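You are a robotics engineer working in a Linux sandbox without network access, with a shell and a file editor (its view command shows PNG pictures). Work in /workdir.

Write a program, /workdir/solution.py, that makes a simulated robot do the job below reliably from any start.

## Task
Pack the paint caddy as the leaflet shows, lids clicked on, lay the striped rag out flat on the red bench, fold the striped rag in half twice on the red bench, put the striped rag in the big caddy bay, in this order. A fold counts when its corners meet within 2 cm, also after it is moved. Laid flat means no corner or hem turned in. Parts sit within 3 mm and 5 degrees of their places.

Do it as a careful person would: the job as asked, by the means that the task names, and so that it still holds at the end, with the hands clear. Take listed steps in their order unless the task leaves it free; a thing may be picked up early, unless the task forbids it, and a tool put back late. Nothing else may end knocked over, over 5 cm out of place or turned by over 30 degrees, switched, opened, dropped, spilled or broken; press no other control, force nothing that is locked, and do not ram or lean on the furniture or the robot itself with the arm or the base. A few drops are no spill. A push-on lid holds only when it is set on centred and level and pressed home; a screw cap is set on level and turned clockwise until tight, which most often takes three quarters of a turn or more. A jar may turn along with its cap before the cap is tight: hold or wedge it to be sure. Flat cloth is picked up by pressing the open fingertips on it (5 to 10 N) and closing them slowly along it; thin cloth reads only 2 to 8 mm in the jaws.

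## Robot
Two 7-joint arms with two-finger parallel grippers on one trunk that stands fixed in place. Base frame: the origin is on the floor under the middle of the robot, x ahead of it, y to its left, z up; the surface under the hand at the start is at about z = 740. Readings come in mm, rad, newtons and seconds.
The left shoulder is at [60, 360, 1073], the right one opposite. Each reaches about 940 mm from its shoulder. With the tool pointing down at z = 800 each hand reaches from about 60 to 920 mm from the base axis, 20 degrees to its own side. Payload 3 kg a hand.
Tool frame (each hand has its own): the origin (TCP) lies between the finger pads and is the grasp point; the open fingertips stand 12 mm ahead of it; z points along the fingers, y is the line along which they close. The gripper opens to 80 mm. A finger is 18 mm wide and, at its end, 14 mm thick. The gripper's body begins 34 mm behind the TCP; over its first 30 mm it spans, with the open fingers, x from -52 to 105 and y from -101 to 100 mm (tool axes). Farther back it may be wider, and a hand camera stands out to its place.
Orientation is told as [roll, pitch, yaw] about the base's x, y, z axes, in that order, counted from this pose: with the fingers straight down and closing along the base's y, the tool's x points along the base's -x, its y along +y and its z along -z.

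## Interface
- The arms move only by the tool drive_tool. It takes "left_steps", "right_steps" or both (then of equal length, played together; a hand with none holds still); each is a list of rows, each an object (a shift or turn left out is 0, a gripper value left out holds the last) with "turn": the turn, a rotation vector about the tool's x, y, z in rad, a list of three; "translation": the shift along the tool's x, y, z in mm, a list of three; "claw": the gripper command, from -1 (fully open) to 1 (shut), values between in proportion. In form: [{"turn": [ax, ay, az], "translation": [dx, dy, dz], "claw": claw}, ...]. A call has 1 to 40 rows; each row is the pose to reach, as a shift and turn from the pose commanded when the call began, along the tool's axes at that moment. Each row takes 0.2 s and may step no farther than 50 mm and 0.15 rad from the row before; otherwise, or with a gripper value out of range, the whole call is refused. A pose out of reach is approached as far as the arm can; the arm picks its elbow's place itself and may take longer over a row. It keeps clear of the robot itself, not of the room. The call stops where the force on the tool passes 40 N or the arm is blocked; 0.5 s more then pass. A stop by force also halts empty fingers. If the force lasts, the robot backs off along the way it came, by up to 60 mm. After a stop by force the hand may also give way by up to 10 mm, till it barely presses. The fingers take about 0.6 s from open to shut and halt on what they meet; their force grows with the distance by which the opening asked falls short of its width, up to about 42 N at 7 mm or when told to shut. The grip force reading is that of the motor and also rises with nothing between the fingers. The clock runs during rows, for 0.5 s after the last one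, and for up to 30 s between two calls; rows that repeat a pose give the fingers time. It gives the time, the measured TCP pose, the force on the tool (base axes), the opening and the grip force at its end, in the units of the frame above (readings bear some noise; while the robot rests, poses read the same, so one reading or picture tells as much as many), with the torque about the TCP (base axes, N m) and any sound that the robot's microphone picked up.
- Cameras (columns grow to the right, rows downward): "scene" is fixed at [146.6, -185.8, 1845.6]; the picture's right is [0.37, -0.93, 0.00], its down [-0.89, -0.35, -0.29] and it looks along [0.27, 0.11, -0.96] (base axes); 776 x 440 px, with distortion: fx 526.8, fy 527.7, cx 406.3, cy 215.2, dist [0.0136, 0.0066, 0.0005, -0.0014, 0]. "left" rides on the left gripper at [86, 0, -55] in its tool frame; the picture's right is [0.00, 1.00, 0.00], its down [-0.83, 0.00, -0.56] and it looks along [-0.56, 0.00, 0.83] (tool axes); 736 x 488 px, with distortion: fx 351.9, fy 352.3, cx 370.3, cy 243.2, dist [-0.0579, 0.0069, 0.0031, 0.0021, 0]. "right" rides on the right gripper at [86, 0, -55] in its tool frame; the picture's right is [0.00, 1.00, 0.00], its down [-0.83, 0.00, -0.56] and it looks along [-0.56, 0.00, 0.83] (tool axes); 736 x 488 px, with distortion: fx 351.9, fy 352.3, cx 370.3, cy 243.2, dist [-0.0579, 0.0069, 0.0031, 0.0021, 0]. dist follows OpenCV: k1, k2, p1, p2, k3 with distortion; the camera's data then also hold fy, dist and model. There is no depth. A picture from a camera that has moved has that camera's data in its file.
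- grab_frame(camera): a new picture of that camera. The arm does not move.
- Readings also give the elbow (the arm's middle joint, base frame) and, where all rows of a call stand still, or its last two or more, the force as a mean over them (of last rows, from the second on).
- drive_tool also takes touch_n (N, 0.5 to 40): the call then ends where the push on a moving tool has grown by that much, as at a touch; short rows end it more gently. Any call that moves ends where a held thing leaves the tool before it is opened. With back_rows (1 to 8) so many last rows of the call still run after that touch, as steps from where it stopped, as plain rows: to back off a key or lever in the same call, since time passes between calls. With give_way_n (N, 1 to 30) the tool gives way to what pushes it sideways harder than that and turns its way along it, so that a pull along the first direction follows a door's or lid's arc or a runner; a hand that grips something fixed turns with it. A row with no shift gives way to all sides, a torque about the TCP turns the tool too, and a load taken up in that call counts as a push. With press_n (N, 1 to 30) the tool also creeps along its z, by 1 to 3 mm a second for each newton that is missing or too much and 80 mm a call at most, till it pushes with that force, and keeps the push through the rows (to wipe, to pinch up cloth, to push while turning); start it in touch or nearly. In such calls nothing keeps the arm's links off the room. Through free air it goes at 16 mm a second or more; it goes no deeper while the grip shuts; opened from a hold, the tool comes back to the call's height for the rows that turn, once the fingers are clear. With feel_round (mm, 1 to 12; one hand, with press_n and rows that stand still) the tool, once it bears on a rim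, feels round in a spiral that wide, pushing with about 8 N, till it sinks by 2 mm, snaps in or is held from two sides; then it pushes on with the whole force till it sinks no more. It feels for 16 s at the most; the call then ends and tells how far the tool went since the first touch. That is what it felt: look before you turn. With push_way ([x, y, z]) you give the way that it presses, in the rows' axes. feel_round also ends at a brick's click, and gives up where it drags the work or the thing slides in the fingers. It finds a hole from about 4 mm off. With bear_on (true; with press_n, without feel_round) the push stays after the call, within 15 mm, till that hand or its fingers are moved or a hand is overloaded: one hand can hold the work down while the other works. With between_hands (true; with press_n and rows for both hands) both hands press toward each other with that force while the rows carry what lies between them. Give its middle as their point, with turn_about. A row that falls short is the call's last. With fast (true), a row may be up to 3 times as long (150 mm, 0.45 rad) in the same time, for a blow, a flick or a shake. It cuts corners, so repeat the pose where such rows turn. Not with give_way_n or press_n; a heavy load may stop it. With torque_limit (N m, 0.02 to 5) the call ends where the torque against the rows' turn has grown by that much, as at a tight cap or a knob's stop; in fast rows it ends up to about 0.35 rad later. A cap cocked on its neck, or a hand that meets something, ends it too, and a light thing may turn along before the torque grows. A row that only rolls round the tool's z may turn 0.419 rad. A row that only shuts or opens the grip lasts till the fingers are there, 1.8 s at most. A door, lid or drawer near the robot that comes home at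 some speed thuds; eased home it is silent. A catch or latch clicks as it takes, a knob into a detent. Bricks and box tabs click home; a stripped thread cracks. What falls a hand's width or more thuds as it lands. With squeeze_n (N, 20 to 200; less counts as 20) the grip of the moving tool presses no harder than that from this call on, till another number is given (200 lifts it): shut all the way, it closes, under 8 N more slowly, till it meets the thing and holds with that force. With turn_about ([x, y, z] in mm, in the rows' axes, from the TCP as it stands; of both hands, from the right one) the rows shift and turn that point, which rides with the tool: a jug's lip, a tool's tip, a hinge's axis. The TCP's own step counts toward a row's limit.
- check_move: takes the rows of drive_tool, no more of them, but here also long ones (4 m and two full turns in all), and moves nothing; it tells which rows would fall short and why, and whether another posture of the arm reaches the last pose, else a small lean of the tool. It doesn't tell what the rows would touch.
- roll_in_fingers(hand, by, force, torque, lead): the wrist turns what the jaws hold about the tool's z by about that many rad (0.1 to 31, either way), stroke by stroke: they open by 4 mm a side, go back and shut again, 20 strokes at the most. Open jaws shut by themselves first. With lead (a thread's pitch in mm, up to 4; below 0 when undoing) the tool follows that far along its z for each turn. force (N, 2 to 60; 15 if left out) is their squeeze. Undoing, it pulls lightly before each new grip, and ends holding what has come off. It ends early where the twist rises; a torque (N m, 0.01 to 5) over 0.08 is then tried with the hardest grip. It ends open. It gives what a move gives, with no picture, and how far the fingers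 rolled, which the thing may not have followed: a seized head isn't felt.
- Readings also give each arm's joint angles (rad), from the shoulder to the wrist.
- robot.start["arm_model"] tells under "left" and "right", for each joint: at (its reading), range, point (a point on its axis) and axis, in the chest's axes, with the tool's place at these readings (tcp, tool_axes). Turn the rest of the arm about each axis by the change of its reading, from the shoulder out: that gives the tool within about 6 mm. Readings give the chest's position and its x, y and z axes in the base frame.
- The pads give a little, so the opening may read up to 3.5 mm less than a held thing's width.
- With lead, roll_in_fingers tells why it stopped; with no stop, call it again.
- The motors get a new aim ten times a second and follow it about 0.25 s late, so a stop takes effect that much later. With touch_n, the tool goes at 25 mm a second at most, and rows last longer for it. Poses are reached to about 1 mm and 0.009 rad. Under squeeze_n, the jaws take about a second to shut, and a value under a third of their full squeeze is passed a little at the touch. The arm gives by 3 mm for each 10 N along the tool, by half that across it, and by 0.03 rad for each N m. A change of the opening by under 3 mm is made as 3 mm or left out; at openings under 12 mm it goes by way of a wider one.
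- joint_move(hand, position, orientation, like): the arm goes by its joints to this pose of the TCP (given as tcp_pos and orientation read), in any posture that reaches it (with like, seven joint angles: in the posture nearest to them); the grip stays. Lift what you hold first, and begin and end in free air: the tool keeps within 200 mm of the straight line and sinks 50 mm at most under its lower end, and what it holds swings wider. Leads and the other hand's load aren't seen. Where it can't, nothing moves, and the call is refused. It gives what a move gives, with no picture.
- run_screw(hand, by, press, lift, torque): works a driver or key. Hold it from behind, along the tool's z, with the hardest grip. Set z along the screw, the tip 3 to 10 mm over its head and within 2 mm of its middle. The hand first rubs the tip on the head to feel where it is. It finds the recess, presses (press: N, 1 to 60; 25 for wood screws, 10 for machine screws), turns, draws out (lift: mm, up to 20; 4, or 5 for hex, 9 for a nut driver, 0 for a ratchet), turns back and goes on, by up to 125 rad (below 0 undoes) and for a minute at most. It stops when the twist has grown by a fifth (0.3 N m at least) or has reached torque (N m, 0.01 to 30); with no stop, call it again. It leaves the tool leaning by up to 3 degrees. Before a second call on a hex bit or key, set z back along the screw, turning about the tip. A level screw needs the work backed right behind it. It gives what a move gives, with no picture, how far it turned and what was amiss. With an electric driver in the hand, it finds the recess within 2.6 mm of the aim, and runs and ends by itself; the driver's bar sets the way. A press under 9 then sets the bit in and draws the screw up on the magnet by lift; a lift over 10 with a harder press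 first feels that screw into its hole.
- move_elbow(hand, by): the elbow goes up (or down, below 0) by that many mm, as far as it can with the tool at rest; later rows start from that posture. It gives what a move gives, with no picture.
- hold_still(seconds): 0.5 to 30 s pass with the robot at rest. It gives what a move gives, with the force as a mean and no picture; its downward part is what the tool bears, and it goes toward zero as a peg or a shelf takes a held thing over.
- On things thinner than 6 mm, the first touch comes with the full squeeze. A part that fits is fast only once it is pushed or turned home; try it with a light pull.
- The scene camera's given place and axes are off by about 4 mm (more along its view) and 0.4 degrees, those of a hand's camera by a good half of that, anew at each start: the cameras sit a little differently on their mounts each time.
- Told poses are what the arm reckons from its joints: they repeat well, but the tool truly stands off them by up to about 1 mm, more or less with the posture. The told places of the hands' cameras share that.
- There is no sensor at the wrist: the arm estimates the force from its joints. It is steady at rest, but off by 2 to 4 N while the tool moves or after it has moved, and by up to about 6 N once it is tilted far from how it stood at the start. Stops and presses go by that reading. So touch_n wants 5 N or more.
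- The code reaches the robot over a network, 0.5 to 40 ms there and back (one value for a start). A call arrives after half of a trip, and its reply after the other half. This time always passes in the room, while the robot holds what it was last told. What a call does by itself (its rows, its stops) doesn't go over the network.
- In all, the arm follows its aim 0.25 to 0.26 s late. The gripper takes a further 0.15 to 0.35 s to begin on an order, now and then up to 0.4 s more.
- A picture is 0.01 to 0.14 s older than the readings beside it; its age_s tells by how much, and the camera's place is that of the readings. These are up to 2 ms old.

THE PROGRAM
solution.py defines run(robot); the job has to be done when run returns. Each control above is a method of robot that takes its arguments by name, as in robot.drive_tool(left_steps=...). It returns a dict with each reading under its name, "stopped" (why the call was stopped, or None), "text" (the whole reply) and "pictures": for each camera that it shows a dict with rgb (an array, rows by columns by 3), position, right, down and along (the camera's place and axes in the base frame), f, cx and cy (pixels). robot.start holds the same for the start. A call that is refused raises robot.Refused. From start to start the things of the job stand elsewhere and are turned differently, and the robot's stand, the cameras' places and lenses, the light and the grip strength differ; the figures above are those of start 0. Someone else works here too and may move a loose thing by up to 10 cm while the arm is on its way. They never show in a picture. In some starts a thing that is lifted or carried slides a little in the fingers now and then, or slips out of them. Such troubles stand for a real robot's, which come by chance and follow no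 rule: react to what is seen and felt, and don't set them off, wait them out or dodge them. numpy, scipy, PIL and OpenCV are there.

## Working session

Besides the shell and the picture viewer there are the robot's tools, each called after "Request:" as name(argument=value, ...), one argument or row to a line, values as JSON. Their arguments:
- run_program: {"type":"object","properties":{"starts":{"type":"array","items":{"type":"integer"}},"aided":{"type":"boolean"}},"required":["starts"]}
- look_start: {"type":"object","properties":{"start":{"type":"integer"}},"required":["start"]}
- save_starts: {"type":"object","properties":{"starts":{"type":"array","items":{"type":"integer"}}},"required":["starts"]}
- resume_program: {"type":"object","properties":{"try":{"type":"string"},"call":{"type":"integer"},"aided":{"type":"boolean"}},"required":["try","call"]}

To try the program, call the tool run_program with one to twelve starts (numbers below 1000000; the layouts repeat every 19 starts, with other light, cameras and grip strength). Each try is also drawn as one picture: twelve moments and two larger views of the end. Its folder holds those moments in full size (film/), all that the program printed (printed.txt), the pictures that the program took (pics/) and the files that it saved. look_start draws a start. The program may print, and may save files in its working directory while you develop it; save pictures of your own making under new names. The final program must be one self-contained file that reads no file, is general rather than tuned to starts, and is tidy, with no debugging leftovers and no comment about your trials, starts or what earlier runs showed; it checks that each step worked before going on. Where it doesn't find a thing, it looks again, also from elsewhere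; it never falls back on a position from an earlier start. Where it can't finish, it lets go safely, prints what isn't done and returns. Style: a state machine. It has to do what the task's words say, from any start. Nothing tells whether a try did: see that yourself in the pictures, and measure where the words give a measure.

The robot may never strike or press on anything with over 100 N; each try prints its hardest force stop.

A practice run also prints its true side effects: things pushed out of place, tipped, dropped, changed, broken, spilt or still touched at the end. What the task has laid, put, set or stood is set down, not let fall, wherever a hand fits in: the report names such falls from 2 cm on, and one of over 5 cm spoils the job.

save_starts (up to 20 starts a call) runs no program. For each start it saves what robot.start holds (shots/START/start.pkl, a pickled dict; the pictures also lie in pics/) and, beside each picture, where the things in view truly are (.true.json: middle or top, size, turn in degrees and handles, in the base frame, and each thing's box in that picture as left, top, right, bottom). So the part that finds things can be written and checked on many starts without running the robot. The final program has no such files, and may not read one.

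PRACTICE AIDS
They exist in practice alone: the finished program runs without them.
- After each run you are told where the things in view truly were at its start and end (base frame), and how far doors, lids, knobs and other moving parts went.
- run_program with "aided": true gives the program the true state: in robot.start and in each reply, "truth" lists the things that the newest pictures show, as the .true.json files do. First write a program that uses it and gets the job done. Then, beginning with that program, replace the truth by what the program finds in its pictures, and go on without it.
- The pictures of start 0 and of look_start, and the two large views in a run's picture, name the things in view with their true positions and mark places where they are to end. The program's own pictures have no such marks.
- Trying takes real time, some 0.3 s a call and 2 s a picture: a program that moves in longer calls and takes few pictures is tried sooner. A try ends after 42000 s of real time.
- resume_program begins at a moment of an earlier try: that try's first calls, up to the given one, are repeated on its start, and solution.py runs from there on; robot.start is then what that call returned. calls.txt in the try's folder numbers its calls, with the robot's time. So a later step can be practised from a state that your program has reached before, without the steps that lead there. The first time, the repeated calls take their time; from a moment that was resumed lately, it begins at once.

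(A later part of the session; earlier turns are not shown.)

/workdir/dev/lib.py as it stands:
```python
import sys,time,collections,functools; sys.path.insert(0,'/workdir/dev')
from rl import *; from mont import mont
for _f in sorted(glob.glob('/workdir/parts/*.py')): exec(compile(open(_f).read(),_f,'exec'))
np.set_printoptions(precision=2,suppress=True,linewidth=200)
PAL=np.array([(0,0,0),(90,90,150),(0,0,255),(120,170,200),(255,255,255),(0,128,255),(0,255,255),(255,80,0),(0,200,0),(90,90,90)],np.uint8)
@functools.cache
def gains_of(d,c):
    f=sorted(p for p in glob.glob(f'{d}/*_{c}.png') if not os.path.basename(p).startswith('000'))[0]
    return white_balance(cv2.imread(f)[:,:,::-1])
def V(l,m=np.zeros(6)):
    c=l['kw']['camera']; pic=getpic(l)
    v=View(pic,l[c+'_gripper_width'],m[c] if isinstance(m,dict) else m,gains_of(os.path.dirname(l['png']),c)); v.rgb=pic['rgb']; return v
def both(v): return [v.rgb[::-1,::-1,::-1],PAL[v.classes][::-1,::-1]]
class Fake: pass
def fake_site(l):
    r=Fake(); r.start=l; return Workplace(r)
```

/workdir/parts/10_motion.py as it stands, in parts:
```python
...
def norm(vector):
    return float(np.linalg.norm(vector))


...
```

```bash
cd /workdir; cat parts/10_motion.py; cat parts/30_cell.py
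```

```text
import contextlib
import enum
import itertools
import math

import cv2
import numpy as np
from scipy import ndimage
from scipy.optimize import least_squares
from scipy.spatial.transform import Rotation

HANDS = ("left", "right")
OTHER = {"left": "right", "right": "left"}
SIDE = {"left": 1.0, "right": -1.0}
UP = np.array([0.0, 0.0, 1.0])
FINGERS_DOWN = np.diag([-1.0, 1.0, -1.0])
TIP = 12.0
JAW = 80.0
SHOULDER = {hand: np.array([60.0, 360.0 * SIDE[hand], 1073.0]) for hand in HANDS}
WRIST_NEAR, WRIST_FAR, LEAST_BEND = 235.0, 700.0, -0.5
HAND_HULL = np.array([(x, side * y, z) for x, y, z in (
    (0, 36, TIP), (0, 56, -15), (-52, 101, -34), (0, 101, -34), (40, 101, -34), (108, 30, -34), (-85, 30, -100),
    (85, 30, -100), (-85, 85, -100), (0, 85, -100), (85, 85, -100), (-85, 85, -150), (85, 85, -150), (-85, 85, -200),
    (85, 85, -200), (-85, 85, -250), (85, 85, -250)) for side in (-1, 1)])


class Setback(Exception):
    """A step did not work as it should."""


def attitude(yaw=0.0, pitch=0.0, roll=0.0):
    """Tool axes (as columns) for an orientation in the robot's convention."""
    return Rotation.from_euler("xyz", [roll, pitch, yaw]).as_matrix() @ FINGERS_DOWN


def turned(vector):
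    return Rotation.from_rotvec(vector).as_matrix()


def turn_between(a, b):
    """Rotation vector, in the axes of a, that takes the axes a to the axes b."""
    return Rotation.from_matrix(a.T @ b).as_rotvec()


def wrap(angle, period=2 * math.pi):
    return (angle + period / 2) % period - period / 2


def heading(angle):
    return np.array([math.cos(angle), math.sin(angle)])


def bearing(vector):
    return math.atan2(vector[1], vector[0])


def norm(vector):
    return float(np.linalg.norm(vector))


def unit(vector):
    return np.asarray(vector, float) / max(norm(vector), 1e-9)


def at(xy, z):
    return np.array([xy[0], xy[1], z], float)


def wrist_from_shoulder(hand, place, axes):
    """How far the wrist lies from the shoulder along the tool and across it, with the tool at this pose."""
    arm = np.asarray(place, float) - 207 * axes[:, 2] - SHOULDER[hand]
    along = arm @ axes[:, 2]
    return along, np.sqrt(np.maximum((arm * arm).sum(axis=-1) - along ** 2, 0)) - 88


def stretch(hand, place, axes=FINGERS_DOWN):
    return np.hypot(*wrist_from_shoulder(hand, place, axes))


def wrist_bend(hand, place, axes):
    """About what the arm's sixth joint reads with the tool at this pose."""
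    along, across = wrist_from_shoulder(hand, place, axes)
    span = np.maximum(np.hypot(along, across), 1)
    return np.arctan2(across, along) - np.arccos(np.minimum((47620 + span ** 2) / (785.6 * span), 1)) - 0.212


def angles(hand, place, axes):
    """Yaw, pitch and roll of a pose, the yaw wound as the wrist can take it, and the wrist's twist."""
    roll, pitch, yaw = Rotation.from_matrix(axes @ FINGERS_DOWN).as_euler("xyz")
    outward = bearing(place - 207 * axes[:, 2] - SHOULDER[hand])
    twist = wrap(SIDE[hand] * (yaw - outward) + 0.785)
    return np.array([outward + SIDE[hand] * (twist - 0.785), pitch, roll]), twist


def in_reach(hand, place, axes, spare=0.0):
    return (WRIST_NEAR <= stretch(hand, place, axes) <= WRIST_FAR - spare
            and abs(angles(hand, place, axes)[1]) < 2.7)


def clearance(place, axes, opening, points):
    """How far the hand at this pose stays from points that stand on the bench."""
    x, y, z = ((points - place) @ axes).T
    y, half = abs(y), opening / 2
    parts = [(-10, 10, half, half + 16, TIP), (-11, 11, half, half + 28, -15),
             (-52, 40, -1e3, 101, -34), (40, 108, -1e3, 30, -34), (-85, 85, -1e3, 85, -100)]
    return min(np.max([x0 - x, x - x1, y0 - y, y - y1, 2 * (z - front)], axis=0).min()
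               for x0, x1, y0, y1, front in parts)


def lowest_of_hand(place, axes, opening):
    corners = [(x, y * side, z) for side in (-1, 1) for x, y, z in (
        (-9, opening / 2 + 14, TIP), (9, opening / 2 + 14, TIP), (-52, 101, -34), (40, 101, -34), (105, 30, -34))]
    return float((place + np.array(corners) @ axes.T)[:, 2].min())


class Arms:
    """Moves the hands through poses given in the base frame."""

    def __init__(self, robot):
        self.robot = robot
        self.reading = robot.start
        self.aim = {hand: self.pose(hand) for hand in HANDS}
        self.heard = ""
        self.stuck = set()
        self.tolerance = 6.0

    def pose(self, hand):
        roll, pitch, yaw = self.reading[hand + "_orientation"]
        return np.array(self.reading[hand + "_tcp_pos"], float), attitude(yaw, pitch, roll)

    def place(self, hand):
        return self.pose(hand)[0]

    def width(self, hand):
        return float(self.reading[hand + "_gripper_width"])

    def force(self, hand):
        return np.array(self.reading[hand + "_contact_force"], float)

    def is_cramped(self, hand):
        joints = self.reading[hand + "_joint angles"]
        return hand in self.stuck or abs(joints[2]) > 1.0 or abs(joints[4]) > 1.4 or joints[5] < 0.1

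    def _steps(self, hand, poses):
        origin, axes = self.aim[hand]
        steps = []
        for place, facing, opening in poses:
            step = {"translation": (axes.T @ (place - origin)).tolist(), "turn": turn_between(axes, facing).tolist()}
            if opening is not None:
                step["claw"] = float(np.clip(1 - 2 * opening / JAW, -1, 1))
            steps.append(step)
        return steps

    def allows(self, hand, route):
        steps = self._steps(hand, [(place, axes, None) for place, axes in route])
        return "short" not in self.robot.check_move(**{hand + "_steps": steps})["text"]

    def play(self, rows, **options):
        """Play rows of (place, axes, opening or None) for each hand; true if a wanted touch ended them."""
        for first in range(0, len(next(iter(rows.values()))), 40):
            part = {hand: poses[first:first + 40] for hand, poses in rows.items()}
            steps = {hand + "_steps": self._steps(hand, poses) for hand, poses in part.items()}
            self.reading = self.robot.drive_tool(**steps, **options)
            stopped, text = self.reading["stopped"], self.reading["text"]
            self.heard += "".join(line for line in text.splitlines() if line.startswith("heard"))
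            missed = 0.0
            for hand, poses in part.items():
                (place, facing, _), (here, axes) = poses[-1], self.pose(hand)
                off = max(norm(here - place), 125 * norm(turn_between(axes, facing)))
                self.aim[hand] = (here, axes) if stopped or off > 5 or "press_n" in options else (place, facing)
                missed = max(missed, off)
            if stopped and "touch_n" in options and "the force on the tool" in stopped:
                return True
            if stopped:
                raise Setback(f"the move was stopped ({stopped})")
            if "out of reach" in text and missed > self.tolerance:
                self.stuck |= {hand for hand in part if f"{hand} hand out of reach" in text}
                raise Setback("a hand fell short of its aim")
        return False

    def unwind(self, hand, place, axes):
        """Go to a pose in free air by the joints, ending with the elbow up."""
        (yaw, pitch, roll), twist = angles(hand, place, axes)
        like = [-SIDE[hand] * bearing(place - SHOULDER[hand]), -0.1, 0.0, 2.2, 0.0, 1.0 + pitch, twist - 0.785]
        self.reading = self.robot.joint_move(hand=hand, position=place.tolist(), like=[float(q) for q in like],
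                                             orientation=[float(roll), float(pitch), float(wrap(yaw))])
        self.aim[hand] = self.pose(hand)
        self.stuck.discard(hand)

    def route(self, hand, place, axes, height):
        """Poses that lead up to a height, across, round the shoulder if need be, and down to a pose."""
        start, facing = self.aim[hand]
        first, last = at(start, max(start[2], height)), at(place, max(place[2], height))
        before, after = angles(hand, first, facing)[0], angles(hand, last, axes)[0]
        route = [(first, facing)]
        for share in np.arange(1, 6) / 6:
            via, turn = first + share * (last - first), attitude(*(before + share * (after - before)))
            while stretch(hand, via, turn) < WRIST_NEAR + 10:
                via = via + 5 * unit(at(via - SHOULDER[hand], 0))
            route.append((via, turn))
        return route + [(last, axes), (np.asarray(place, float), axes)]

    def travel(self, routes, speed=240.0, spin=0.7, opening=None, **options):
        """Take hands along routes of (place, axes) together, easing in and out."""
        legs = {}
        for hand, route in routes.items():
            poses = [self.aim[hand]] + [(np.asarray(p, float), a) for p, a in route]
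            times = [max(norm(b[0] - a[0]) / speed, norm(turn_between(a[1], b[1])) / spin, 1e-6)
                     for a, b in zip(poses, poses[1:])]
            legs[hand] = poses, np.concatenate([[0.0], np.cumsum(times)])
        needed = max(times[-1] for _, times in legs.values()) / 0.2
        count = 1
        while True:
            index = np.arange(count)
            pace = np.minimum(1.0, (np.minimum(index, index[::-1]) + 1) * 0.4)
            if pace.sum() >= needed:
                break
            count += 1
        rows = {}
        for hand, (poses, times) in legs.items():
            rows[hand] = []
            gap = opening.get(hand) if isinstance(opening, dict) else opening
            for t in np.cumsum(pace) / pace.sum() * times[-1]:
                k = int(np.clip(np.searchsorted(times, t) - 1, 0, len(poses) - 2))
                share = (t - times[k]) / (times[k + 1] - times[k])
                (p, a), (q, b) = poses[k], poses[k + 1]
                rows[hand].append((p + share * (q - p), a @ turned(share * turn_between(a, b)), gap))
        return self.play(rows, **options)

    def move(self, hand, place, axes=None, **options):
        return self.travel({hand: [(place, self.aim[hand][1] if axes is None else axes)]}, **options)

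    def jaws(self, hands, openings, **options):
        """Step the fingers through these openings with the hands at rest."""
        return self.play({hand: [(*self.aim[hand], gap) for gap in openings] for hand in hands}, **options)


# ---------------------------------------------------------------- the workplace

class State(enum.Enum):
    SURVEY = enum.auto()
    CHOOSE = enum.auto()
    SEARCH = enum.auto()
    NUDGE = enum.auto()
    PICK = enum.auto()
    SET_DOWN = enum.auto()
    SEAT_POT = enum.auto()
    FIT_LID = enum.auto()
    LAY_BRUSH = enum.auto()
    TRIM_BRUSH = enum.auto()
    CHECK_CADDY = enum.auto()
    READ_RAG = enum.auto()
    HANG_RAG = enum.auto()
    SPAN_RAG = enum.auto()
    SPREAD_RAG = enum.auto()
    SMOOTH_RAG = enum.auto()
    FOLD_ONCE = enum.auto()
    FOLD_TWICE = enum.auto()
    UNCURL_RAG = enum.auto()
    TURN_RAG = enum.auto()
    STOW_RAG = enum.auto()
    CENTRE_RAG = enum.auto()
    CHECK_BAY = enum.auto()
    RECOVER = enum.auto()
    GIVE_UP = enum.auto()
    DONE = enum.auto()


BENCH_HALF = np.array([350.0, 625.0])
BARE = (BENCH, RED)
NOT_BARE = votes(set(range(HIDDEN)) - set(BARE))
BENCH_PATTERN = [(border(*(BENCH_HALF + gap), 30), votes(BARE) if gap < 0 else NOT_BARE, 1.0) for gap in (-14, -4, 4, 14)]
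# The leaflet's frame: the origin is the middle of its lower edge, and it leans back along x.
PAPER = votes((WHITE, WOOD))
LEAFLET_PATTERN = [(patch(4, 16, -204, 204, 2, 24), PAPER, 3.0), (patch(60, 180, -200, 200, 3, 10), PAPER, 2.0),
                   (patch(-14, -5, -204, 204, 2, 24), votes(BARE), 3.0),
                   (patch(4, 60, -218, 218, 5, 2), votes(BARE), 1.5)]
LEAFLET_SLOPE, LEAFLET_TOP = 1.9, BENCH_Z + 265
LEAFLET_POINTS = np.array([(x, y, min(BENCH_Z + 10 + LEAFLET_SLOPE * x, LEAFLET_TOP))
                           for x, y in patch(0, 195, -210, 210, 14, 22)])
CADDY_POINTS = np.array([at(xy, CADDY_TOP) for xy in np.vstack(
    [border(139, 164, 36), patch(-139, 139, -112, -26, 28, 7)])])
OVERVIEWS = [{"left": ((572, 150, 1180), (0, 0.75, 0)), "right": ((586, -380, 1184), (0, 0.8, 0))},
             {"left": ((570, 360, 1180), (0, 0.4, 0)), "right": ((510, -220, 1180), (0, 0.4, 0))},
             {"left": ((668, 450, 1126), (-0.3, 0.55, 0)), "right": ((460, -80, 1150), (0.3, 0.6, 0))}]
PARKING = {"left": (np.array([400.0, 680.0, 1000.0]), attitude(0.5)),
           "right": (np.array([560.0, -400.0, 1070.0]), attitude(0.0, 0.35, 0.45))}


class Workplace:
    """The robot, and what it has found out about the bench and the things on it."""

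    def __init__(self, robot):
        self.robot = robot
        self.arms = Arms(robot)
        self.mounts, self.gains, self.doubts = {}, {}, 0
        self.bench = self.caddy = self.leaflet = None
        self.things = {}
        self.packed = set()
        self.busy = []
        self.grid = Grid((620, 0), 760, 4.0)
        self.bare = np.zeros(self.grid.xy.shape[:2], bool)
        self.clutter = np.zeros((0, 3))

    def look(self, hand):
        picture = self.robot.grab_frame(camera=hand)["pictures"][hand]
        if hand not in self.gains:
            self.gains[hand] = white_balance(picture["rgb"])
        return View(picture, self.arms.width(hand), self.mounts.get(hand, np.zeros(6)), self.gains[hand])

    def look_at(self, hand, target, distance, axes):
        """Point the hand's camera at a place from this distance and take a picture."""
        place = target - axes @ (CAMERA_PLACE + distance * CAMERA_AXES[2])
        outward = unit(at(place - SHOULDER[hand], 0))
        for _ in range(60):
            span = stretch(hand, place, axes)
            if WRIST_NEAR + 15 < span < WRIST_FAR - 10 and clearance(place, axes, JAW, self.obstacles()) > 25:
                break
            place = place + (8 * outward if span <= WRIST_NEAR + 15 else 3 * UP - 8 * outward)
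        self.go(hand, place, axes, opening=JAW)
        return self.look(hand)

    def overview(self, number):
        """A picture from each hand, high above the bench; each number gives other points of view."""
        rounds, index = divmod(number, len(OVERVIEWS))
        aside = 25.0 * min(rounds, 1) * heading(math.pi + 1.2 * math.sin(2.4 * rounds))
        self.arms.travel({hand: self.way(hand, place + at(aside, 0), attitude(*turn))
                          for hand, (place, turn) in OVERVIEWS[index].items()}, opening=JAW)
        return [self.look(hand) for hand in HANDS]

    def goal(self, name):
        """A pot, a lid or the brush where the leaflet shows it."""
        kind, paint = name
        spot, z = {"pot": (HOLES.get(paint), CADDY_FLOOR + 31), "lid": (HOLES.get(paint), CADDY_FLOOR + 60),
                   "brush": (SLOT_MIDDLE, SLOT_FLOOR + BRUSH_THICK / 2)}[kind]
        return Thing(kind, paint, at(placed(self.caddy, spot), z), turned(UP * self.caddy[2]))

    def ground(self, xy):
        """Height of what a thing at this place stands on."""
        local = within(self.caddy, xy[:2])
        if (abs(local) > CADDY_HALF).any():
            return BENCH_Z
        return CADDY_FLOOR if (abs(local - BAY_MIDDLE) < BAY_HALF).all() else CADDY_TOP

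    def on_bench(self, points, margin):
        return (abs(within(self.bench, points)[..., :2]) < BENCH_HALF - margin).all(axis=-1)

    def beside_caddy(self, points):
        """Distance of points from the caddy's sides."""
        return np.linalg.norm(np.maximum(abs(within(self.caddy, points)[..., :2]) - CADDY_HALF, 0), axis=-1)

    def beside_leaflet(self, points):
        local = within(self.leaflet, points)[..., :2] - (100, 0)
        return np.linalg.norm(np.maximum(abs(local) - (100, 210), 0), axis=-1)

    def room(self, points):
        """Distance of points from the bench's edges, the caddy and the leaflet."""
        inside = (BENCH_HALF - abs(within(self.bench, points)[..., :2])).min(axis=-1)
        return np.min([inside, self.beside_caddy(points), self.beside_leaflet(points)], axis=0)

    def above_furniture(self, points):
        """How well points in space keep clear of the caddy and the leaflet."""
        height = points[..., 2]
        before = (height - BENCH_Z - 10) / LEAFLET_SLOPE - within(self.leaflet, points)[..., 0]
        leaflet = np.max([self.beside_leaflet(points), before, height - LEAFLET_TOP], axis=0) - 11
        return np.minimum(leaflet, np.maximum(self.beside_caddy(points), 2 * (height - CADDY_TOP)))

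    def obstacles(self, without=None):
        parts = [self.clutter, np.array([[0.0, 0.0, 0.0]])]
        parts += [thing.outline() for name, thing in self.things.items() if name != without]
        parts += [self.goal(name).outline() for name in self.packed if name != without]
        parts += [placed(pose, points) for pose, points in ((self.caddy, CADDY_POINTS), (self.leaflet, LEAFLET_POINTS))
                  if pose is not None]
        return np.vstack(parts)

    def lifted(self, place, axes, opening):
        """The lowest place above this one at which the hand is clear of everything."""
        points = self.obstacles()
        while clearance(place, axes, opening, points) < 6:
            place = place + 2 * UP
        return place

    def way(self, hand, place, axes, load=None):
        """The lowest route on which the hand and its load pass over everything."""
        points = self.obstacles(load.name if load else None)
        start = self.arms.aim[hand][0]
        floor = BENCH_Z + 60 if norm((place - start)[:2]) > 15 else BENCH_Z
        for height in np.arange(max(min(start[2], place[2]), floor), BENCH_Z + 330, 10).tolist() + [BENCH_Z + 330]:
            route = self.arms.route(hand, place, axes, height)
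            poses = [(p + share * (q - p), a @ turned(share * turn_between(a, b)))
                     for (p, a), (q, b) in zip(route, route[1:-1]) for share in (0.0, 0.25, 0.5, 0.75, 1.0)]
            if all(self._passes(*pose, points, load) for pose in poses):
                break
        return route

    @staticmethod
    def _passes(place, axes, points, load):
        points = points[(abs(points - place)[:, :2] < 230).all(axis=1) & (points[:, 2] > place[2] - 130)]
        if load is not None:
            shape = load.carried(place, axes).outline()
            low, high = shape.min(axis=0) - (20, 20, 16), shape.max(axis=0) + (20, 20, 1e3)
            if low[2] < BENCH_Z + 10 or ((points > low) & (points < high)).all(axis=1).any():
                return False
        return not len(points) or min(clearance(place, axes, gap, points) for gap in (0, JAW)) > 24

    def go(self, hand, place, axes, load=None, opening=None):
        """Take a hand to a pose while the other one, unless it holds the rag, gets out of its way."""
        routes = {hand: self.way(hand, place, axes, load)}
        other = OTHER[hand]
        aside, facing = PARKING[other]
        aside = aside + (0, SIDE[other] * max(420 - SIDE[other] * (aside - place)[1], 0), 0)
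        if other not in self.busy and norm(self.arms.aim[other][0] - aside) > 20:
            routes[other] = self.way(other, aside, facing)
        self.arms.travel(routes, opening={hand: opening})

    def find_furniture(self, views):
        """Find the bench, the caddy and the leaflet, and blank out the last two; true if all are known."""
        if self.bench is None:
            bench, score = match_pattern(views, BENCH_PATTERN, BENCH_Z, (650, 0), 300,
                                         np.radians(np.arange(-16, 16.1, 1)), 4.0)
            if score < 0.2:
                return False
            self.bench = bench
        caddy, score = max((find_pattern([view], CADDY_PATTERN, CADDY_TOP, self.bench, 520) for view in views[1::2]),
                           key=lambda found: found[1])
        if score < 0.45:
            return False
        self.caddy = caddy
        for view in views:
            self.hide_caddy(view)
        if self.leaflet is None:
            leaflet, score = match_pattern(views, LEAFLET_PATTERN, BENCH_Z, self.bench, 520,
                                           self.bench[2] + np.radians(np.arange(-40, 40.1, 2)), 4.0)
            if score < 0.3 or not self.on_bench(placed(leaflet, (100, 0)), 60):
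                return False
            self.leaflet = leaflet
        for view in views:
            self.hide_leaflet(view)
        return True

    def hide_caddy(self, view):
        view.hide(placed(self.caddy, [at(xy, z) for xy in border(*CADDY_HALF, 6) for z in (BENCH_Z, CADDY_TOP)]))

    def hide_leaflet(self, view):
        view.hide(placed(self.leaflet, np.vstack([LEAFLET_POINTS, np.minimum(LEAFLET_POINTS, BENCH_Z)])))

    def find_caddy_from_above(self):
        """Look down into the big bay and note where the caddy is; gives the picture."""
        for distance in (330, 430):
            view = self.look_at("right", at(placed(self.caddy, BAY_MIDDLE + (50, 0)), CADDY_FLOOR), distance,
                                attitude(self.caddy[2], 0.5))
            pose, score = find_pattern([view], CADDY_PATTERN, CADDY_TOP, self.caddy, 130)
            if score > 0.3:
                self.caddy = fit_edges(view, pose, CADDY_EDGES)[0]
                return view
        raise Setback("the caddy is not to be seen")

    def calibrate_camera(self, hand):
        """Find how the hand's camera sits on its mount by looking at the caddy from several sides."""
        target = at(placed(self.caddy, (-20, -50 if hand == "right" else 20)), CADDY_TOP)
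        outward = bearing(target - SHOULDER[hand])
        stands = {"right": ((0.8, 0.35, 330), (0.0, 0.0, 240), (-0.8, 0.35, 300)),
                  "left": ((0.6, 0.0, 400), (0.0, -0.2, 330), (-0.6, 0.0, 400))}[hand]
        views = [self.look_at(hand, target, distance + 25 * self.doubts, attitude(outward + yaw, pitch))
                 for yaw, pitch, distance in stands]
        mount, caddy, agreement = max((calibrate(views, self.caddy, depth) for depth in range(-12, 13, 6)),
                                      key=lambda fit: fit[2])
        if agreement < (0.76 if hand == "right" else 0.58) - 0.08 * self.doubts or norm(mount[:3]) > 22:
            self.doubts += 1
            raise Setback(f"the {hand} camera's pictures of the caddy disagree")
        self.mounts[hand] = mount
        if hand == "right":
            self.caddy = caddy

    def confirm_caddy(self, view, load=None):
        """Refine the caddy's pose in a close picture; false if it is not where it was."""
        blockers = [self.goal(name) for name in self.packed] + ([load] if load else [])
        pose, support, agreement = fit_edges(view, self.caddy, CADDY_EDGES, [b for b in blockers if b.kind in SIZES])
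        needed = (0, 21) if load and load.kind == "brush" else (8, 30)
        if (support < needed).any() or agreement < 0.55 or norm((pose - self.caddy)[:2]) > 6:
            return False
        if support[0] > 15:
            self.caddy = pose
        return True

    def map_bench(self, views):
        """Note where the bench is bare, and take whatever else lies on it for a heap of cloth."""
        cells = self.grid.level(BENCH_Z)
        seen = np.array([view.classes_at(cells) for view in views])
        usable = self.on_bench(cells, 8) & (self.beside_caddy(cells) > 6) & (self.beside_leaflet(cells) > 6)
        self.bare = np.isin(seen, BARE).any(axis=0)
        for thing in self.things.values():
            index = np.round((thing.outline()[:, 1::-1] - self.grid.origin[::-1]) / self.grid.cell).astype(np.int32)
            under = cv2.fillConvexPoly(np.zeros(self.bare.shape, np.uint8), cv2.convexHull(index), 1)
            self.bare |= ndimage.binary_dilation(under, iterations=2)
        heap = ndimage.binary_opening(usable & ~self.bare & (seen != HIDDEN).any(axis=0), iterations=4)
        blobs, count = ndimage.label(heap)
        pale = ndimage.sum_labels((seen == WHITE).any(axis=0), blobs, np.arange(count + 1)) * self.grid.cell ** 2
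        heap &= pale[blobs] > 4000
        depth = ndimage.distance_transform_edt(heap) * self.grid.cell
        self.clutter = np.dstack([self.grid.xy, BENCH_Z + np.minimum(8 + 1.6 * depth, 65)])[::2, ::2][heap[::2, ::2]]
        self.bare = usable & ~heap & (seen != HIDDEN).any(axis=0)

    def retreat(self):
        """Lift the free hands clear, and bring an arm that is stuck or cramped back to an easy posture."""
        arms = self.arms
        for hand in sorted(set(HANDS) - set(self.busy), key=lambda h: -arms.place(h)[2]):
            for outward in (0, 40):
                place = arms.aim[hand][0]
                apart = at(place - arms.aim[OTHER[hand]][0], 0)
                clear = at(place + unit(apart) * np.clip(290 - norm(apart), 0, 50), max(place[2], BENCH_Z + 170))
                with contextlib.suppress(Setback):
                    if norm(clear - place) > 1:
                        arms.move(hand, clear + outward * unit(at(place - SHOULDER[hand], 0)))
                    break
        for hand in HANDS:
            if hand not in self.busy and arms.is_cramped(hand) and arms.place(hand)[2] > BENCH_Z + 75:
                arms.unwind(hand, *PARKING[hand])
```

```bash
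cd /workdir/dev; cat s_q.py; python3 s_q.py 041 | cut -c1-230
```

```text
import sys,glob,re,ast,numpy as np
def attempts(runs):
  out=[]
  for run in runs:
    for d in sorted(glob.glob(f'/workdir/runs/{run}_start*/'),key=lambda d:int(d.split('start')[1][:-1])):
        s=d.split('start')[1][:-1]; st=''; A=None; k=0; q0=None; t0=None
        for line in open(d+'printed.txt'):
            if line.startswith('=='): st=line.split()[1]
            if line.startswith('== FOLD_ONCE'): k+=1; A=dict(run=run,s=s,k=k,q0=q0,t0=t0); out.append(A)
            m=re.match(r'QUAD (\d) (\w+) (\[\[.*?\]\]) (\[.*?\]) (\S+)',line)
            if m:
                q=(np.array(ast.literal_eval(m.group(3))),np.array(ast.literal_eval(m.group(4))),float(m.group(5)),m.group(2)); f=int(m.group(1))
                if f==0: q0=q
                elif A is not None:
                    A.setdefault(f'q{f}',q)
                    if st=='CHECK_BAY': A['qb']=q
                    elif f==2: A['qt']=q
            m=re.match(r'TRUE (\d) (\[\[.*?\]\])',line)
            if m:
                c=np.array(ast.literal_eval(m.group(2)),float)
                if m.group(1)=='0': t0=c
                elif A is not None:
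                    A.setdefault('t'+m.group(1),c)
                    if st=='CHECK_BAY': A['tb']=c
            m=re.match(r'RAG (mid|over|gone|stroked|refound|hands|bay|staged) (\[\[.*?\]\]|\[.*?\])',line)
            if not m or A is None or st not in('FOLD_ONCE','FOLD_TWICE','STOW_RAG'): continue
            c=np.array(ast.literal_eval(m.group(2)),float); key=m.group(1)+{'FOLD_ONCE':'1','FOLD_TWICE':'2','STOW_RAG':''}[st]
            if key=='mid1': A['order']=np.array([(0 if z<50 else 1) if y<0 else (3 if z<50 else 2) for _,y,z in c]).argsort()
            A[key]=c[A['order']] if c.shape==(4,3) else c
  return out
def spread(c,n=2): return np.linalg.norm((c[:,None]-c)[...,:n],axis=2).max()
if __name__=='__main__':
  I=lambda a:' '.join('%3d'%v for v in np.ravel(a))
  for A in attempts(sys.argv[1:]):
    if 'stroked1' not in A or 'q1' not in A: continue
    c=A['stroked1']; t=f"{A['s']:>3}.{A['k']} flat {I(A['q0'][0])} | F1 {I(A['q1'][0])} g {I(A['q1'][1])} near {I((c[1]-c[0])[:2])} far {I((c[2]-c[3])[:2])}"
    if 'stroked2' in A and 'q2' in A:
        c=A['stroked2']; t+=f" | F2 {I(A['q2'][0])} g {I(A['q2'][1][[0,3]])} dx {np.ptp(c[:,0]):2.0f} dy {np.ptp(c[:,1]):2.0f} xy {spread(c):2.0f}"
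        if 'qb' in A: t+=f" | B {I(A['qb'][0])} {spread(A['tb']):2.0f}"
    print(t)
133.1 flat 435 437 295 291 | F1 301 292 217 218 g   1   2   3   3 near   6  -2 far   4  -5 | F2 154 156 228 232 g  15  17 dx 22 dy 19 xy 29 | B 142 157 219 231 34
135.1 flat 435 439 297 297 | F1 300 300 218 219 g   0   2   2   1 near  -3  -2 far   7  -2 | F2 152 157 228 217 g   3   6 dx 14 dy  9 xy 16 | B 149 152 217 221 14
135.2 flat 434 432 293 299 | F1 300 297 213 223 g   4   1   7   1 near  -3  -5 far  -5 -18 | F2 152 155 223 229 g   8   7 dx  5 dy 13 xy 13 | B 149 150 212 230 26
137.1 flat 435 431 284 298 | F1 298 293 217 214 g   2   4   3   2 near   3  -1 far  -3  -6 | F2 153 150 225 220 g   2   3 dx  8 dy  7 xy  9 | B 148 156 215 220 21
137.2 flat 436 432 294 293 | F1 300 292 215 216 g   2   3   3   2 near  -2   8 far   6   3 | F2 207 153 227 215 g  10   5 dx 180 dy 139 xy 226
139.1 flat 433 436 293 298 | F1 299 300 216 219 g   1   3   3   1 near  -3  -3 far   4  -4 | F2 157 158 226 228 g  10   9 dx 12 dy 10 xy 13 | B 150 151 216 227  9
139.2 flat 433 437 296 294 | F1 298 307 215 224 g   1   1   9  15 near -22  19 far  22   1 | F2 150 170 225 228 g  17   5 dx 44 dy 29 xy 44
139.3 flat 436 436 292 295 | F1 298 306 219 220 g   4   3  11   0 near  -3   9 far  21   7 | F2 159 158 225 234 g  12  17 dx 15 dy 28 xy 29 | B 155 156 216 236 29
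140.1 flat 435 434 295 295 | F1 302 298 216 217 g   4   3   1   5 near  15  -2 far   2  -2 | F2 150 159 227 224 g  15   3 dx 18 dy 20 xy 26 | B 145 151 213 231 28
140.2 flat 435 438 295 293 | F1 301 297 218 218 g   3   1   1   4 near  11  16 far  -2   2 | F2 212 158 232 218 g   4   3 dx 186 dy 139 xy 231
140.3 flat 436 429 297 295 | F1 302 297 217 219 g   3   2   1   2 near   2  -2 far  -2   1 | F2 152 156 223 231 g  12  11 dx 10 dy 32 xy 33 | B 149 167 214 229 40
141.1 flat 425 431 285 297 | F1 299 296 215 217 g   2   3   4   1 near   3  -4 far   2  -5 | F2 153 155 225 219 g   4   2 dx 11 dy  9 xy 14 | B 146 152 218 221 21
143.1 flat 436 438 295 294 | F1 295 297 216 217 g   2   3   2   3 near  -4  -1 far  -5  -1 | F2 151 154 222 227 g  10   2 dx  5 dy 15 xy 15 | B 148 150 216 227 14
145.1 flat 434 437 295 297 | F1 299 297 216 216 g   2   3   1   2 near   5  -5 far   4   0 | F2 153 154 226 223 g   5   0 dx  7 dy 10 xy 12 | B 152 149 219 223 10
145.2 flat 434 434 295 296 | F1 299 303 205 225 g  10  14   6   2 near   3  -7 far   7 -35
145.3 flat 435 429 291 295 | F1 298 295 221 215 g   4   5  11   2 near  -2  -4 far  -7 -25 | F2 153 155 222 220 g   4   5 dx 56 dy  7 xy 56
146.1 flat 435 435 296 296 | F1 298 302 217 219 g   3   4   1   3 near   6 -12 far   2  -8 | F2 159 167 224 214 g   3   5 dx 24 dy 10 xy 25 | B 157 164 212 221 26
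146.2 flat 430 432 294 297 | F1 298 292 220 217 g   2   3   3   1 near   6   5 far   0   4 | F2 149 160 226 221 g   4   5 dx 27 dy  6 xy 28 | B 146 154 216 227 27
148.1 flat 429 434 294 291 | F1 297 295 217 217 g   6   4   2   2 near   6   4 far   1  -2 | F2 143 158 227 222 g   6   7 dx  3 dy  7 xy  7 | B 150 149 219 220  6
148.2 flat 438 434 289 296 | F1 289 305 217 223 g   8   2   2  13 near  18   8 far   1  -9 | F2 146 149 225 228 g   4   3 dx 13 dy 20 xy 24 | B 146 154 214 226 26
148.3 flat 430 437 290 291 | F1 297 296 220 217 g   6   4   1   1 near   6   0 far -17  13 | F2 148 154 223 224 g   5   6 dx 16 dy 11 xy 16 | B 152 150 217 222 17
150.1 flat 420 436 294 290 | F1 300 296 213 221 g   4   1   1   1 near -20 -18 far   1  -4
150.2 flat 432 433 291 293 | F1 303 297 219 214 g   4   4   2   3 near   2  -1 far  -3  -2 | F2 154 151 229 218 g   1   4 dx  8 dy  4 xy  9 | B 151 149 222 218  7
151.1 flat 433 426 301 287 | F1 300 296 213 222 g   3   3   1   5 near  10  -4 far  11  -4 | F2 154 158 227 225 g   9   5 dx 13 dy 19 xy 21 | B 152 152 215 244 52
151.2 flat 437 433 293 294 | F1 299 291 213 221 g   4  17   1   1 near  -3   4 far  18 -20 | F2 140 149 226 229 g   1   9 dx 20 dy 16 xy 21 | B 143 159 215 230 30
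```

```bash
cd /workdir/dev; cat s_flip.py; python3 s_flip.py 041 | cut -c1-200 | head -90
```

```text
from lib import *
import re,ast
res=collections.defaultdict(list)
for run in sys.argv[1:]:
  for d in sorted(glob.glob(f'/workdir/data/{run}_start*')):
    L={l['n']:l for l in readlog(d)}; T=open(d+'/printed.txt').read().split('\n'); s=d.split('start')[1]; n=0; q=None; prev=''; hist=''
    for i,line in enumerate(T):
        m=re.match(r'\s+#(\d+) ',line)
        if m: n=int(m.group(1))
        if line.startswith('QUAD'): q=line
        if line.startswith('== SPREAD'):
            l=L[n]; fr=between(np.array(l['right_tcp_pos']),np.array(l['left_tcp_pos'])); c=within(fr,np.array(tr(l,'striped rag')['centre'],float)); facing=-int(np.sign(c[0]))
            before=tr(l,'striped rag')['lies_open']; way=None; qs=[]; ok=None
            for l2 in T[i+1:]:
                m=re.match(r'\s+#(\d+) ',l2)
                if m: k=int(m.group(1))
                if l2.startswith('RAG over') and way is None:
                    l=L[k]; fr=between(np.array(l['right_tcp_pos']),np.array(l['left_tcp_pos'])); way=-int(np.sign(within(fr,np.array(tr(l,'striped rag')['centre'],float))[0]))
                if l2.startswith('QUAD'):
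                    m=re.match(r'QUAD (\d) (\w+) (\[\[.*?\]\]) (\[.*?\]) (\S+)',l2); a=np.array(ast.literal_eval(m.group(3))); qs.append(f"{a[0].min():.0f}/{a[1].min():.0f}/{a[1].max():.0f} g{np.array(ast.literal_eval(m.group(4))).astype(int)}")
                if l2.startswith('==') and l2.split()[1] in('SPREAD_RAG','HANG_RAG','FOLD_ONCE'): ok=l2.split()[1]=='FOLD_ONCE'; break
            if way is None or ok is None: continue
            res[(way!=facing,way,before>0.8)].append(ok)
            print(s,f'open {before:.2f} facing {facing:2d} way {way:2d}','FLIP' if way!=facing else '    ','OK ' if ok else '-- ',' > '.join(qs))
for k,v in sorted(res.items()): print('flip,way,re',k,sum(v),len(v))
133 open 0.56 facing  1 way  1      --  420/265/273 g[ 5 20  2 13] > 433/268/275 g[ 3  5  2 18] > 432/263/275 g[ 4  5  4 14]
133 open 0.87 facing -1 way  1 FLIP --  426/285/292 g[24  5  6  4] > 426/286/295 g[24  4  6  2] > 426/286/295 g[25  4  6  2]
133 open 0.91 facing  1 way  1      --  425/278/294 g[21  5 12  2] > 432/276/293 g[21  3  7  9] > 433/276/293 g[21  3  7  9]
133 open 0.55 facing  1 way  1      --  432/284/291 g[28  7 13  6] > 433/291/295 g[27  2  3  4] > 433/290/295 g[27  3  3  4]
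133 open 0.92 facing  1 way  1      --  424/279/295 g[28  6  5  2] > 436/279/292 g[27  4  5  9] > 433/271/294 g[26  4  8  3]
133 open 0.91 facing -1 way  1 FLIP OK  436/289/296 g[ 5  4  4 23] > 435/291/295 g[3 4 1 9]
135 open 0.56 facing -1 way  1 FLIP --  432/290/297 g[11 16  7  5] > 433/289/300 g[10 14  3  1] > 433/289/300 g[ 9 15  2  1]
135 open 0.94 facing  1 way  1      --  434/293/295 g[ 7 15  3  0] > 434/294/295 g[ 6 15  1  0] > 434/294/295 g[ 6 15  2  0]
135 open 0.93 facing  1 way  1      --  433/292/295 g[ 7 15  4  1] > 433/292/295 g[ 7 15  2  0] > 434/293/295 g[ 7 15  2  0]
135 open 0.94 facing  1 way  1      --  434/295/296 g[ 7 15  3  0] > 434/295/295 g[ 7 15  3  1] > 434/295/296 g[ 7 15  3  1]
135 open 0.59 facing  1 way  1      --  432/275/281 g[2 4 2 1] > 431/276/300 g[ 3  3  2 16] > 431/278/300 g[ 2  3  2 15]
135 open 0.93 facing -1 way  1 FLIP OK  434/297/297 g[9 2 2 4] > 435/297/297 g[2 3 2 4]
135 open 0.59 facing -1 way  1 FLIP OK  428/292/299 g[15  5 23  2] > 432/293/299 g[10  5  7  1]
135 open 0.58 facing -1 way  1 FLIP --  434/265/268 g[ 2 17  3  1] > 431/260/299 g[ 2 17  3 21] > 426/263/300 g[ 3 16  2 23]
137 open 0.45 facing  1 way  1      --  432/220/235 g[ 7 12 17  3]
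137 open 0.73 facing -1 way  1 FLIP OK  431/263/266 g[5 7 3 0] > 431/284/298 g[5 7 4 5]
137 open 0.51 facing -1 way  1 FLIP --  432/233/260 g[4 2 1 1] > 422/263/269 g[4 1 1 4] > 433/264/270 g[4 3 1 2]
137 open 0.84 facing -1 way  1 FLIP OK  431/293/294 g[7 5 1 5] > 432/293/294 g[7 3 2 3]
139 open 0.55 facing  1 way  1      --  411/285/298 g[10  8  5 33] > 430/291/295 g[ 7  4  2 41] > 430/291/296 g[ 6  4  2 41]
139 open 0.94 facing -1 way  1 FLIP OK  433/293/298 g[7 0 5 5] > 433/293/298 g[8 1 4 6]
139 open 0.50 facing  1 way  1      --  425/140/158 g[24 54 15 27]
139 open 0.39 facing  1 way  1      --  355/143/169 g[30  1  1 44]
139 open 0.40 facing  1 way  1      --  430/244/279 g[9 5 3 4] > 431/233/274 g[9 1 4 1] > 433/236/271 g[7 1 6 3]
139 open 0.82 facing -1 way  1 FLIP OK  432/291/297 g[7 3 5 3] > 433/294/296 g[2 3 5 3]
139 open 0.58 facing  1 way  1      --  434/275/280 g[ 6 10  5  4] > 433/278/282 g[6 5 4 1] > 433/280/282 g[7 4 4 0]
139 open 0.89 facing -1 way  1 FLIP OK  436/290/294 g[9 3 6 4] > 436/292/295 g[3 4 2 1]
140 open 0.46 facing -1 way  1 FLIP --  431/177/214 g[ 40 100  26   1]
140 open 0.53 facing -1 way  1 FLIP --  424/268/305 g[19 11  6 11] > 423/268/305 g[19 11  5 11] > 423/268/305 g[19 11  5 11]
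140 open 0.88 facing -1 way  1 FLIP OK  434/290/296 g[5 1 7 2] > 434/295/295 g[5 1 2 2]
140 open 0.56 facing  1 way  1      --  427/276/284 g[11  6  3  5] > 427/295/296 g[ 6  3 22  2] > 427/295/296 g[ 6  2 22  2]
140 open 0.94 facing -1 way  1 FLIP OK  435/288/296 g[ 5 22 12  7] > 436/293/295 g[ 4 12  2  3] > 435/293/295 g[ 2 12  1  2]
140 open 0.44 facing -1 way  1 FLIP --  429/247/266 g[19  5  3  5] > 416/265/267 g[13  0  7  6] > 425/263/280 g[16  4  1  3]
140 open 0.83 facing -1 way  1 FLIP OK  428/293/298 g[ 8 10  2  5] > 429/295/297 g[4 5 2 2]
141 open 0.52 facing  1 way -1 FLIP OK  420/283/297 g[ 2  7  9 10] > 425/285/297 g[ 1 10  8 10]
141 open 0.49 facing  1 way -1 FLIP --  416/175/277 g[ 2  6 24  8]
141 open 0.69 facing  1 way -1 FLIP --  427/247/265 g[2 2 6 8] > 427/255/275 g[1 7 6 6] > 396/258/276 g[ 1 21  2  0]
141 open 0.81 facing  1 way -1 FLIP --  431/290/293 g[ 9  2 16  5]
141 open 0.89 facing  1 way -1 FLIP --  428/251/265 g[3 3 6 9] > 425/261/267 g[1 7 3 3] > 428/260/279 g[1 3 3 4]
141 open 0.56 facing  1 way -1 FLIP --  431/292/293 g[17  2 10  5]
141 open 0.91 facing  1 way -1 FLIP --  435/289/294 g[ 6  2  4 15] > 434/288/296 g[ 4  2  4 17] > 435/288/297 g[ 5  2  3 17]
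141 open 0.92 facing -1 way -1      --  433/288/297 g[ 4  4  5 17]
141 open 0.91 facing -1 way -1      --  431/292/294 g[ 0  4  5 18]
141 open 0.58 facing  1 way -1 FLIP --  385/257/309 g[ 9  1 29 15] > 413/257/299 g[ 6  1 20 11] > 412/257/301 g[ 2  2 20 12]
141 open 0.85 facing  1 way -1 FLIP --  431/249/268 g[2 7 1 6] > 424/231/301 g[13 14  1  5] > 423/228/303 g[12 12  1  5]
141 open 0.91 facing  1 way -1 FLIP --  429/289/296 g[ 7  1 17  5] > 430/290/296 g[ 2  2 15  5] > 430/289/296 g[ 0  2 15  4]
141 open 0.94 facing -1 way -1      --  427/282/298 g[ 1  1 16  4]
141 open 0.93 facing -1 way -1      --  429/287/296 g[ 1  3 17  7] > 430/290/295 g[ 0  1 14  8] > 430/290/295 g[ 1  1 13  8]
141 open 0.93 facing -1 way -1      --  429/290/295 g[ 1  1 16  7]
143 open 0.41 facing -1 way  1 FLIP --  431/177/186 g[11  5  0 27]
143 open 0.57 facing -1 way  1 FLIP --  411/285/296 g[36  8  7 12] > 424/274/297 g[31 11  8 10] > 425/266/299 g[28 12  7  9]
143 open 0.89 facing  1 way  1      --  430/281/286 g[15  9  1  9] > 434/282/298 g[8 7 4 4] > 433/282/298 g[8 6 3 3]
143 open 0.92 facing -1 way  1 FLIP OK  435/264/272 g[3 5 5 3] > 436/294/295 g[3 5 5 6]
143 open 0.45 facing -1 way  1 FLIP --  410/285/297 g[ 3  0 28  7] > 407/292/294 g[ 3  2 27  4] > 408/291/294 g[ 4  1 20  4]
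143 open 0.89 facing -1 way  1 FLIP OK  429/291/291 g[ 4 12  2  4] > 431/292/293 g[ 3 12  1  2]
145 open 0.60 facing  1 way  1      --  430/258/285 g[7 5 0 3] > 432/256/270 g[4 4 2 2] > 432/259/269 g[4 5 3 2]
145 open 0.86 facing -1 way  1 FLIP OK  434/295/296 g[9 6 8 5] > 434/295/297 g[3 6 2 6]
145 open 0.43 facing  1 way  1      --  413/151/297 g[13 40 12 19]
145 open 0.58 facing -1 way  1 FLIP --  421/143/298 g[15 28 27 21]
145 open 0.61 facing  1 way  1      --  436/106/255 g[12 12  9  4]
145 open 0.55 facing  1 way  1      --  417/275/299 g[ 8 22  5 11] > 430/291/293 g[ 4 21  0  4] > 430/293/293 g[ 4 24  1  5]
145 open 0.94 facing  1 way  1      --  434/282/293 g[ 4 21  4  1] > 436/280/297 g[ 4 21  4  1] > 436/280/297 g[ 4 23  4  1]
145 open 0.90 facing -1 way  1 FLIP OK  433/295/295 g[ 8  5 20  4] > 434/295/296 g[2 4 4 2]
145 open 0.56 facing  1 way  1      --  421/289/293 g[ 2 23  1 12] > 436/292/292 g[ 1 25  1 17] > 436/292/292 g[ 1 24  1 17]
145 open 0.92 facing -1 way  1 FLIP OK  427/290/296 g[17  4  9  6] > 429/291/295 g[7 4 1 7]
145 open 0.55 facing -1 way  1 FLIP --  403/253/278 g[13 23 11  4] > 365/250/255 g[10  3 13  3]
146 open 0.47 facing -1 way -1      --  418/269/303 g[ 8 12  6 31] > 426/278/298 g[ 2  6  2 29] > 427/278/299 g[ 3  7  2 29]
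146 open 0.90 facing  1 way -1 FLIP OK  435/296/296 g[7 9 3 2]
146 open 0.54 facing  1 way -1 FLIP OK  428/295/296 g[7 2 5 9] > 430/294/297 g[1 1 4 9]
146 open 0.56 facing -1 way -1      --  404/261/302 g[ 1 10 20 10] > 404/262/302 g[ 1 10 19 10]
148 open 0.55 facing -1 way -1      OK  429/288/296 g[7 9 5 6] > 429/291/294 g[3 2 5 6]
148 open 0.64 facing -1 way -1      --  431/278/294 g[12  2  6  5] > 434/293/293 g[ 7 17  4  4] > 435/293/294 g[ 7 18  3  4]
148 open 0.94 facing  1 way -1 FLIP --  435/294/298 g[ 3  4 15  5]
148 open 0.92 facing  1 way -1 FLIP OK  434/289/296 g[ 4 10  3  3]
148 open 0.30 facing  1 way -1 FLIP --  425/184/211 g[ 9  6 11  6]
148 open 0.60 facing  1 way -1 FLIP OK  429/288/292 g[ 1  4 14 13] > 430/290/291 g[ 1  4  9 12]
150 open 0.33 facing  1 way  1      --  398/193/260 g[24 12  4 14]
150 open 0.63 facing -1 way  1 FLIP OK  420/285/292 g[12  5  6  3] > 420/290/294 g[12  5  1  5]
150 open 0.39 facing -1 way  1 FLIP --  344/170/239 g[22 16  6  9]
150 open 0.49 facing -1 way  1 FLIP --  384/200/244 g[37  6  8 16]
150 open 0.59 facing -1 way  1 FLIP --  377/253/262 g[ 7 14  1  2]
150 open 0.56 facing -1 way  1 FLIP --  419/288/297 g[ 6  7 15  4] > 425/290/297 g[ 3  8 14  3] > 425/289/297 g[ 3  7 14  3]
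150 open 0.47 facing  1 way  1      --  424/202/214 g[ 9 17  7  4]
150 open 0.60 facing -1 way  1 FLIP --  432/289/297 g[23  4  6  1] > 434/290/299 g[27  4  2  1] > 435/291/299 g[27  4  2  0]
150 open 0.88 facing -1 way  1 FLIP OK  431/291/292 g[ 2  4  2 15] > 432/291/293 g[2 3 3 5]
151 open 0.45 facing  1 way  1      --  414/238/305 g[ 6 13  6 17] > 420/240/297 g[ 4  6 18 10] > 419/231/297 g[ 6  5 18  8]
151 open 0.82 facing -1 way  1 FLIP OK  424/285/301 g[3 9 7 1] > 426/287/301 g[ 3 10  5  1]
151 open 0.62 facing -1 way  1 FLIP --  429/295/296 g[ 7  9  2 19] > 433/295/296 g[ 6  6  2 20] > 433/295/296 g[ 5  6  2 20]
151 open 0.90 facing -1 way  1 FLIP OK  431/260/272 g[14  7  2  5] > 433/293/294 g[8 5 8 4]
151 open 0.53 facing -1 way  1 FLIP --  358/239/269 g[16  1 16  6] > 356/239/269 g[17  0 19  6] > 378/239/268 g[17 24 19  7]
151 open 0.69 facing  1 way  1      --  356/262/264 g[17  1  1  2]
```

```bash
cd /workdir/dev; cat > s_stow.py <<'EOF'
import sys,glob,re,ast,numpy as np
I=lambda a:' '.join('%3d'%v for v in np.ravel(a))
for run in sys.argv[1:]:
    for d in sorted(glob.glob(f'/workdir/runs/{run}_start*/'),key=lambda d:int(d.split('start')[1][:-1])):
        s=d.split('start')[1][:-1]; st=''; k=0; order=None; S={}
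        for line in open(d+'printed.txt'):
            if line.startswith('=='): st=line.split()[1]
            if line.startswith('== FOLD_ONCE'): k+=1
            m=re.match(r'RAG (mid|staged|taken \S+|laid|bay|final|curled|uncurled) (\[\[.*?\]\]).* w (\[.*?\])',line)
            if not m: continue
            c=np.array(ast.literal_eval(m.group(2)),float); key=m.group(1)
            if key=='mid':
                if st=='FOLD_ONCE': order=np.array([(0 if z<50 else 1) if y<0 else (3 if z<50 else 2) for _,y,z in c]).argsort()
                continue
            c=c[order]; rel=(c-c[0])[1:]
            f=lambda c:f"x {I((c-c[0])[1:,0])} y {I((c-c[0])[1:,1])} z {I(c[:,2])} d{np.linalg.norm(c[:,None]-c,axis=2).max():3.0f}"
            if key=='staged': S={'staged':f(c)}
            elif key.startswith('taken'): S['taken']=f"{key[6:]:>4} w{ast.literal_eval(m.group(3))[1]:.1f}"
            elif key=='bay': print(f'{s}.{k}',S['staged'],'|',S.get('taken'),'|',f(c))
EOF
python3 s_stow.py 041
```

```text
133.1 x   0   5  20 y  -7  -1  14 z   1   2  17   2 d 29 | 20.0 w12.0 | x   4  14  31 y  -7  -1  13 z   7   9  22   7 d 34
135.1 x  -2 -15  -2 y   6  -5   1 z   2   5  10   6 d 18 |  9.0 w3.9 | x  -2 -12  -6 y   5  -5   2 z  10  13  18  16 d 15
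135.2 x  -2  -6   3 y   2  12   6 z   1   3   1   8 d 13 | 20.0 w7.3 | x   1   6  23 y   1  11  13 z  10  12   8  17 d 27
137.1 x  -1  -2   8 y  -3   2   5 z   1   2   3   6 d 13 | 20.0 w3.0 | x  -2  -2  18 y  -3  -1  -6 z   9  10  11  15 d 21
139.1 x  -3 -12   2 y   4   7  12 z   1   2   3   5 d 15 |  9.0 w5.0 | x  -2  -7   0 y   3   6   8 z   7  11  12  17 d 13
139.3 x  12   9  13 y   6 -11  15 z   5   4   5   8 d 26 | 20.0 w11.6 | x  14  10  22 y   4 -10  16 z  14   9  11  13 d 29
140.1 x   0  -2  15 y -14   5   9 z   1   3   5   4 d 27 | 20.0 w8.4 | x   1   3  20 y -12   6   9 z   7   9  13  10 d 28
140.3 x   2 -15   4 y  -2 -26   6 z   4   5   6   2 d 37 | 20.0 w2.3 | x   3 -13   8 y  -1 -25   6 z  10  11  11  13 d 37
141.1 x  -3  -1  11 y  -4   4   7 z   2   7   5   5 d 18 | 20.0 w11.1 | x   0   2  18 y  -2   5   9 z  10  13  12  11 d 21
143.1 x  -1  -4   5 y   3  14  13 z   5   7  12  13 d 16 |  9.0 w4.2 | x   0  -1   2 y   4  14  13 z  12  14  16  22 d 17
145.1 x  -2  -2   7 y  -2   3   8 z   1   2  14  12 d 17 |  9.0 w4.2 | x  -1  -2  -2 y  -3   4   7 z   8   9  19  21 d 16
146.1 x   2 -24  -2 y   3  -4  -3 z   1   3  11  19 d 28 | 20.0 w3.4 | x   6 -21   0 y   5   1   4 z   7   9  16  24 d 28
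146.2 x   5   0  26 y   3   1  11 z   4   4  16  11 d 29 |  9.0 w3.4 | x   5   5  24 y   5   3  12 z  13  12  24  16 d 27
148.1 x   1  -5   2 y   0   7   6 z   1   5   8  12 d 13 |  9.0 w3.9 | x  -1  -4  -3 y  -1   5   3 z   7  13  15  18 d 12
148.2 x  -3   1  11 y -12   6   8 z   1  10   9  15 d 25 | 20.0 w10.1 | x   3   7  24 y -11   6   4 z   7  19  16  26 d 31
148.3 x  -4  -1  17 y  -5   7   0 z   3   6   3  18 d 25 |  9.0 w3.5 | x  -5  -6   8 y  -3  10   0 z   9  10   7  26 d 26
150.2 x  -3 -10  -4 y  -4  -4  -3 z   1   3   6   8 d 12 |  9.0 w4.2 | x  -1  -7  -5 y  -4  -2  -3 z   7   9  12  14 d  9
151.1 x  -4  -7   5 y -10   6  10 z   3   7   5   4 d 22 |  9.0 w4.2 | x  -2   0  34 y  -6   9  32 z  12  15  11   7 d 53
151.2 x   7  21   8 y   9   6  16 z  10   6   6   5 d 22 |  9.0 w3.4 | x   7  27  16 y  11   8  25 z  24  14  12  11 d 32
```

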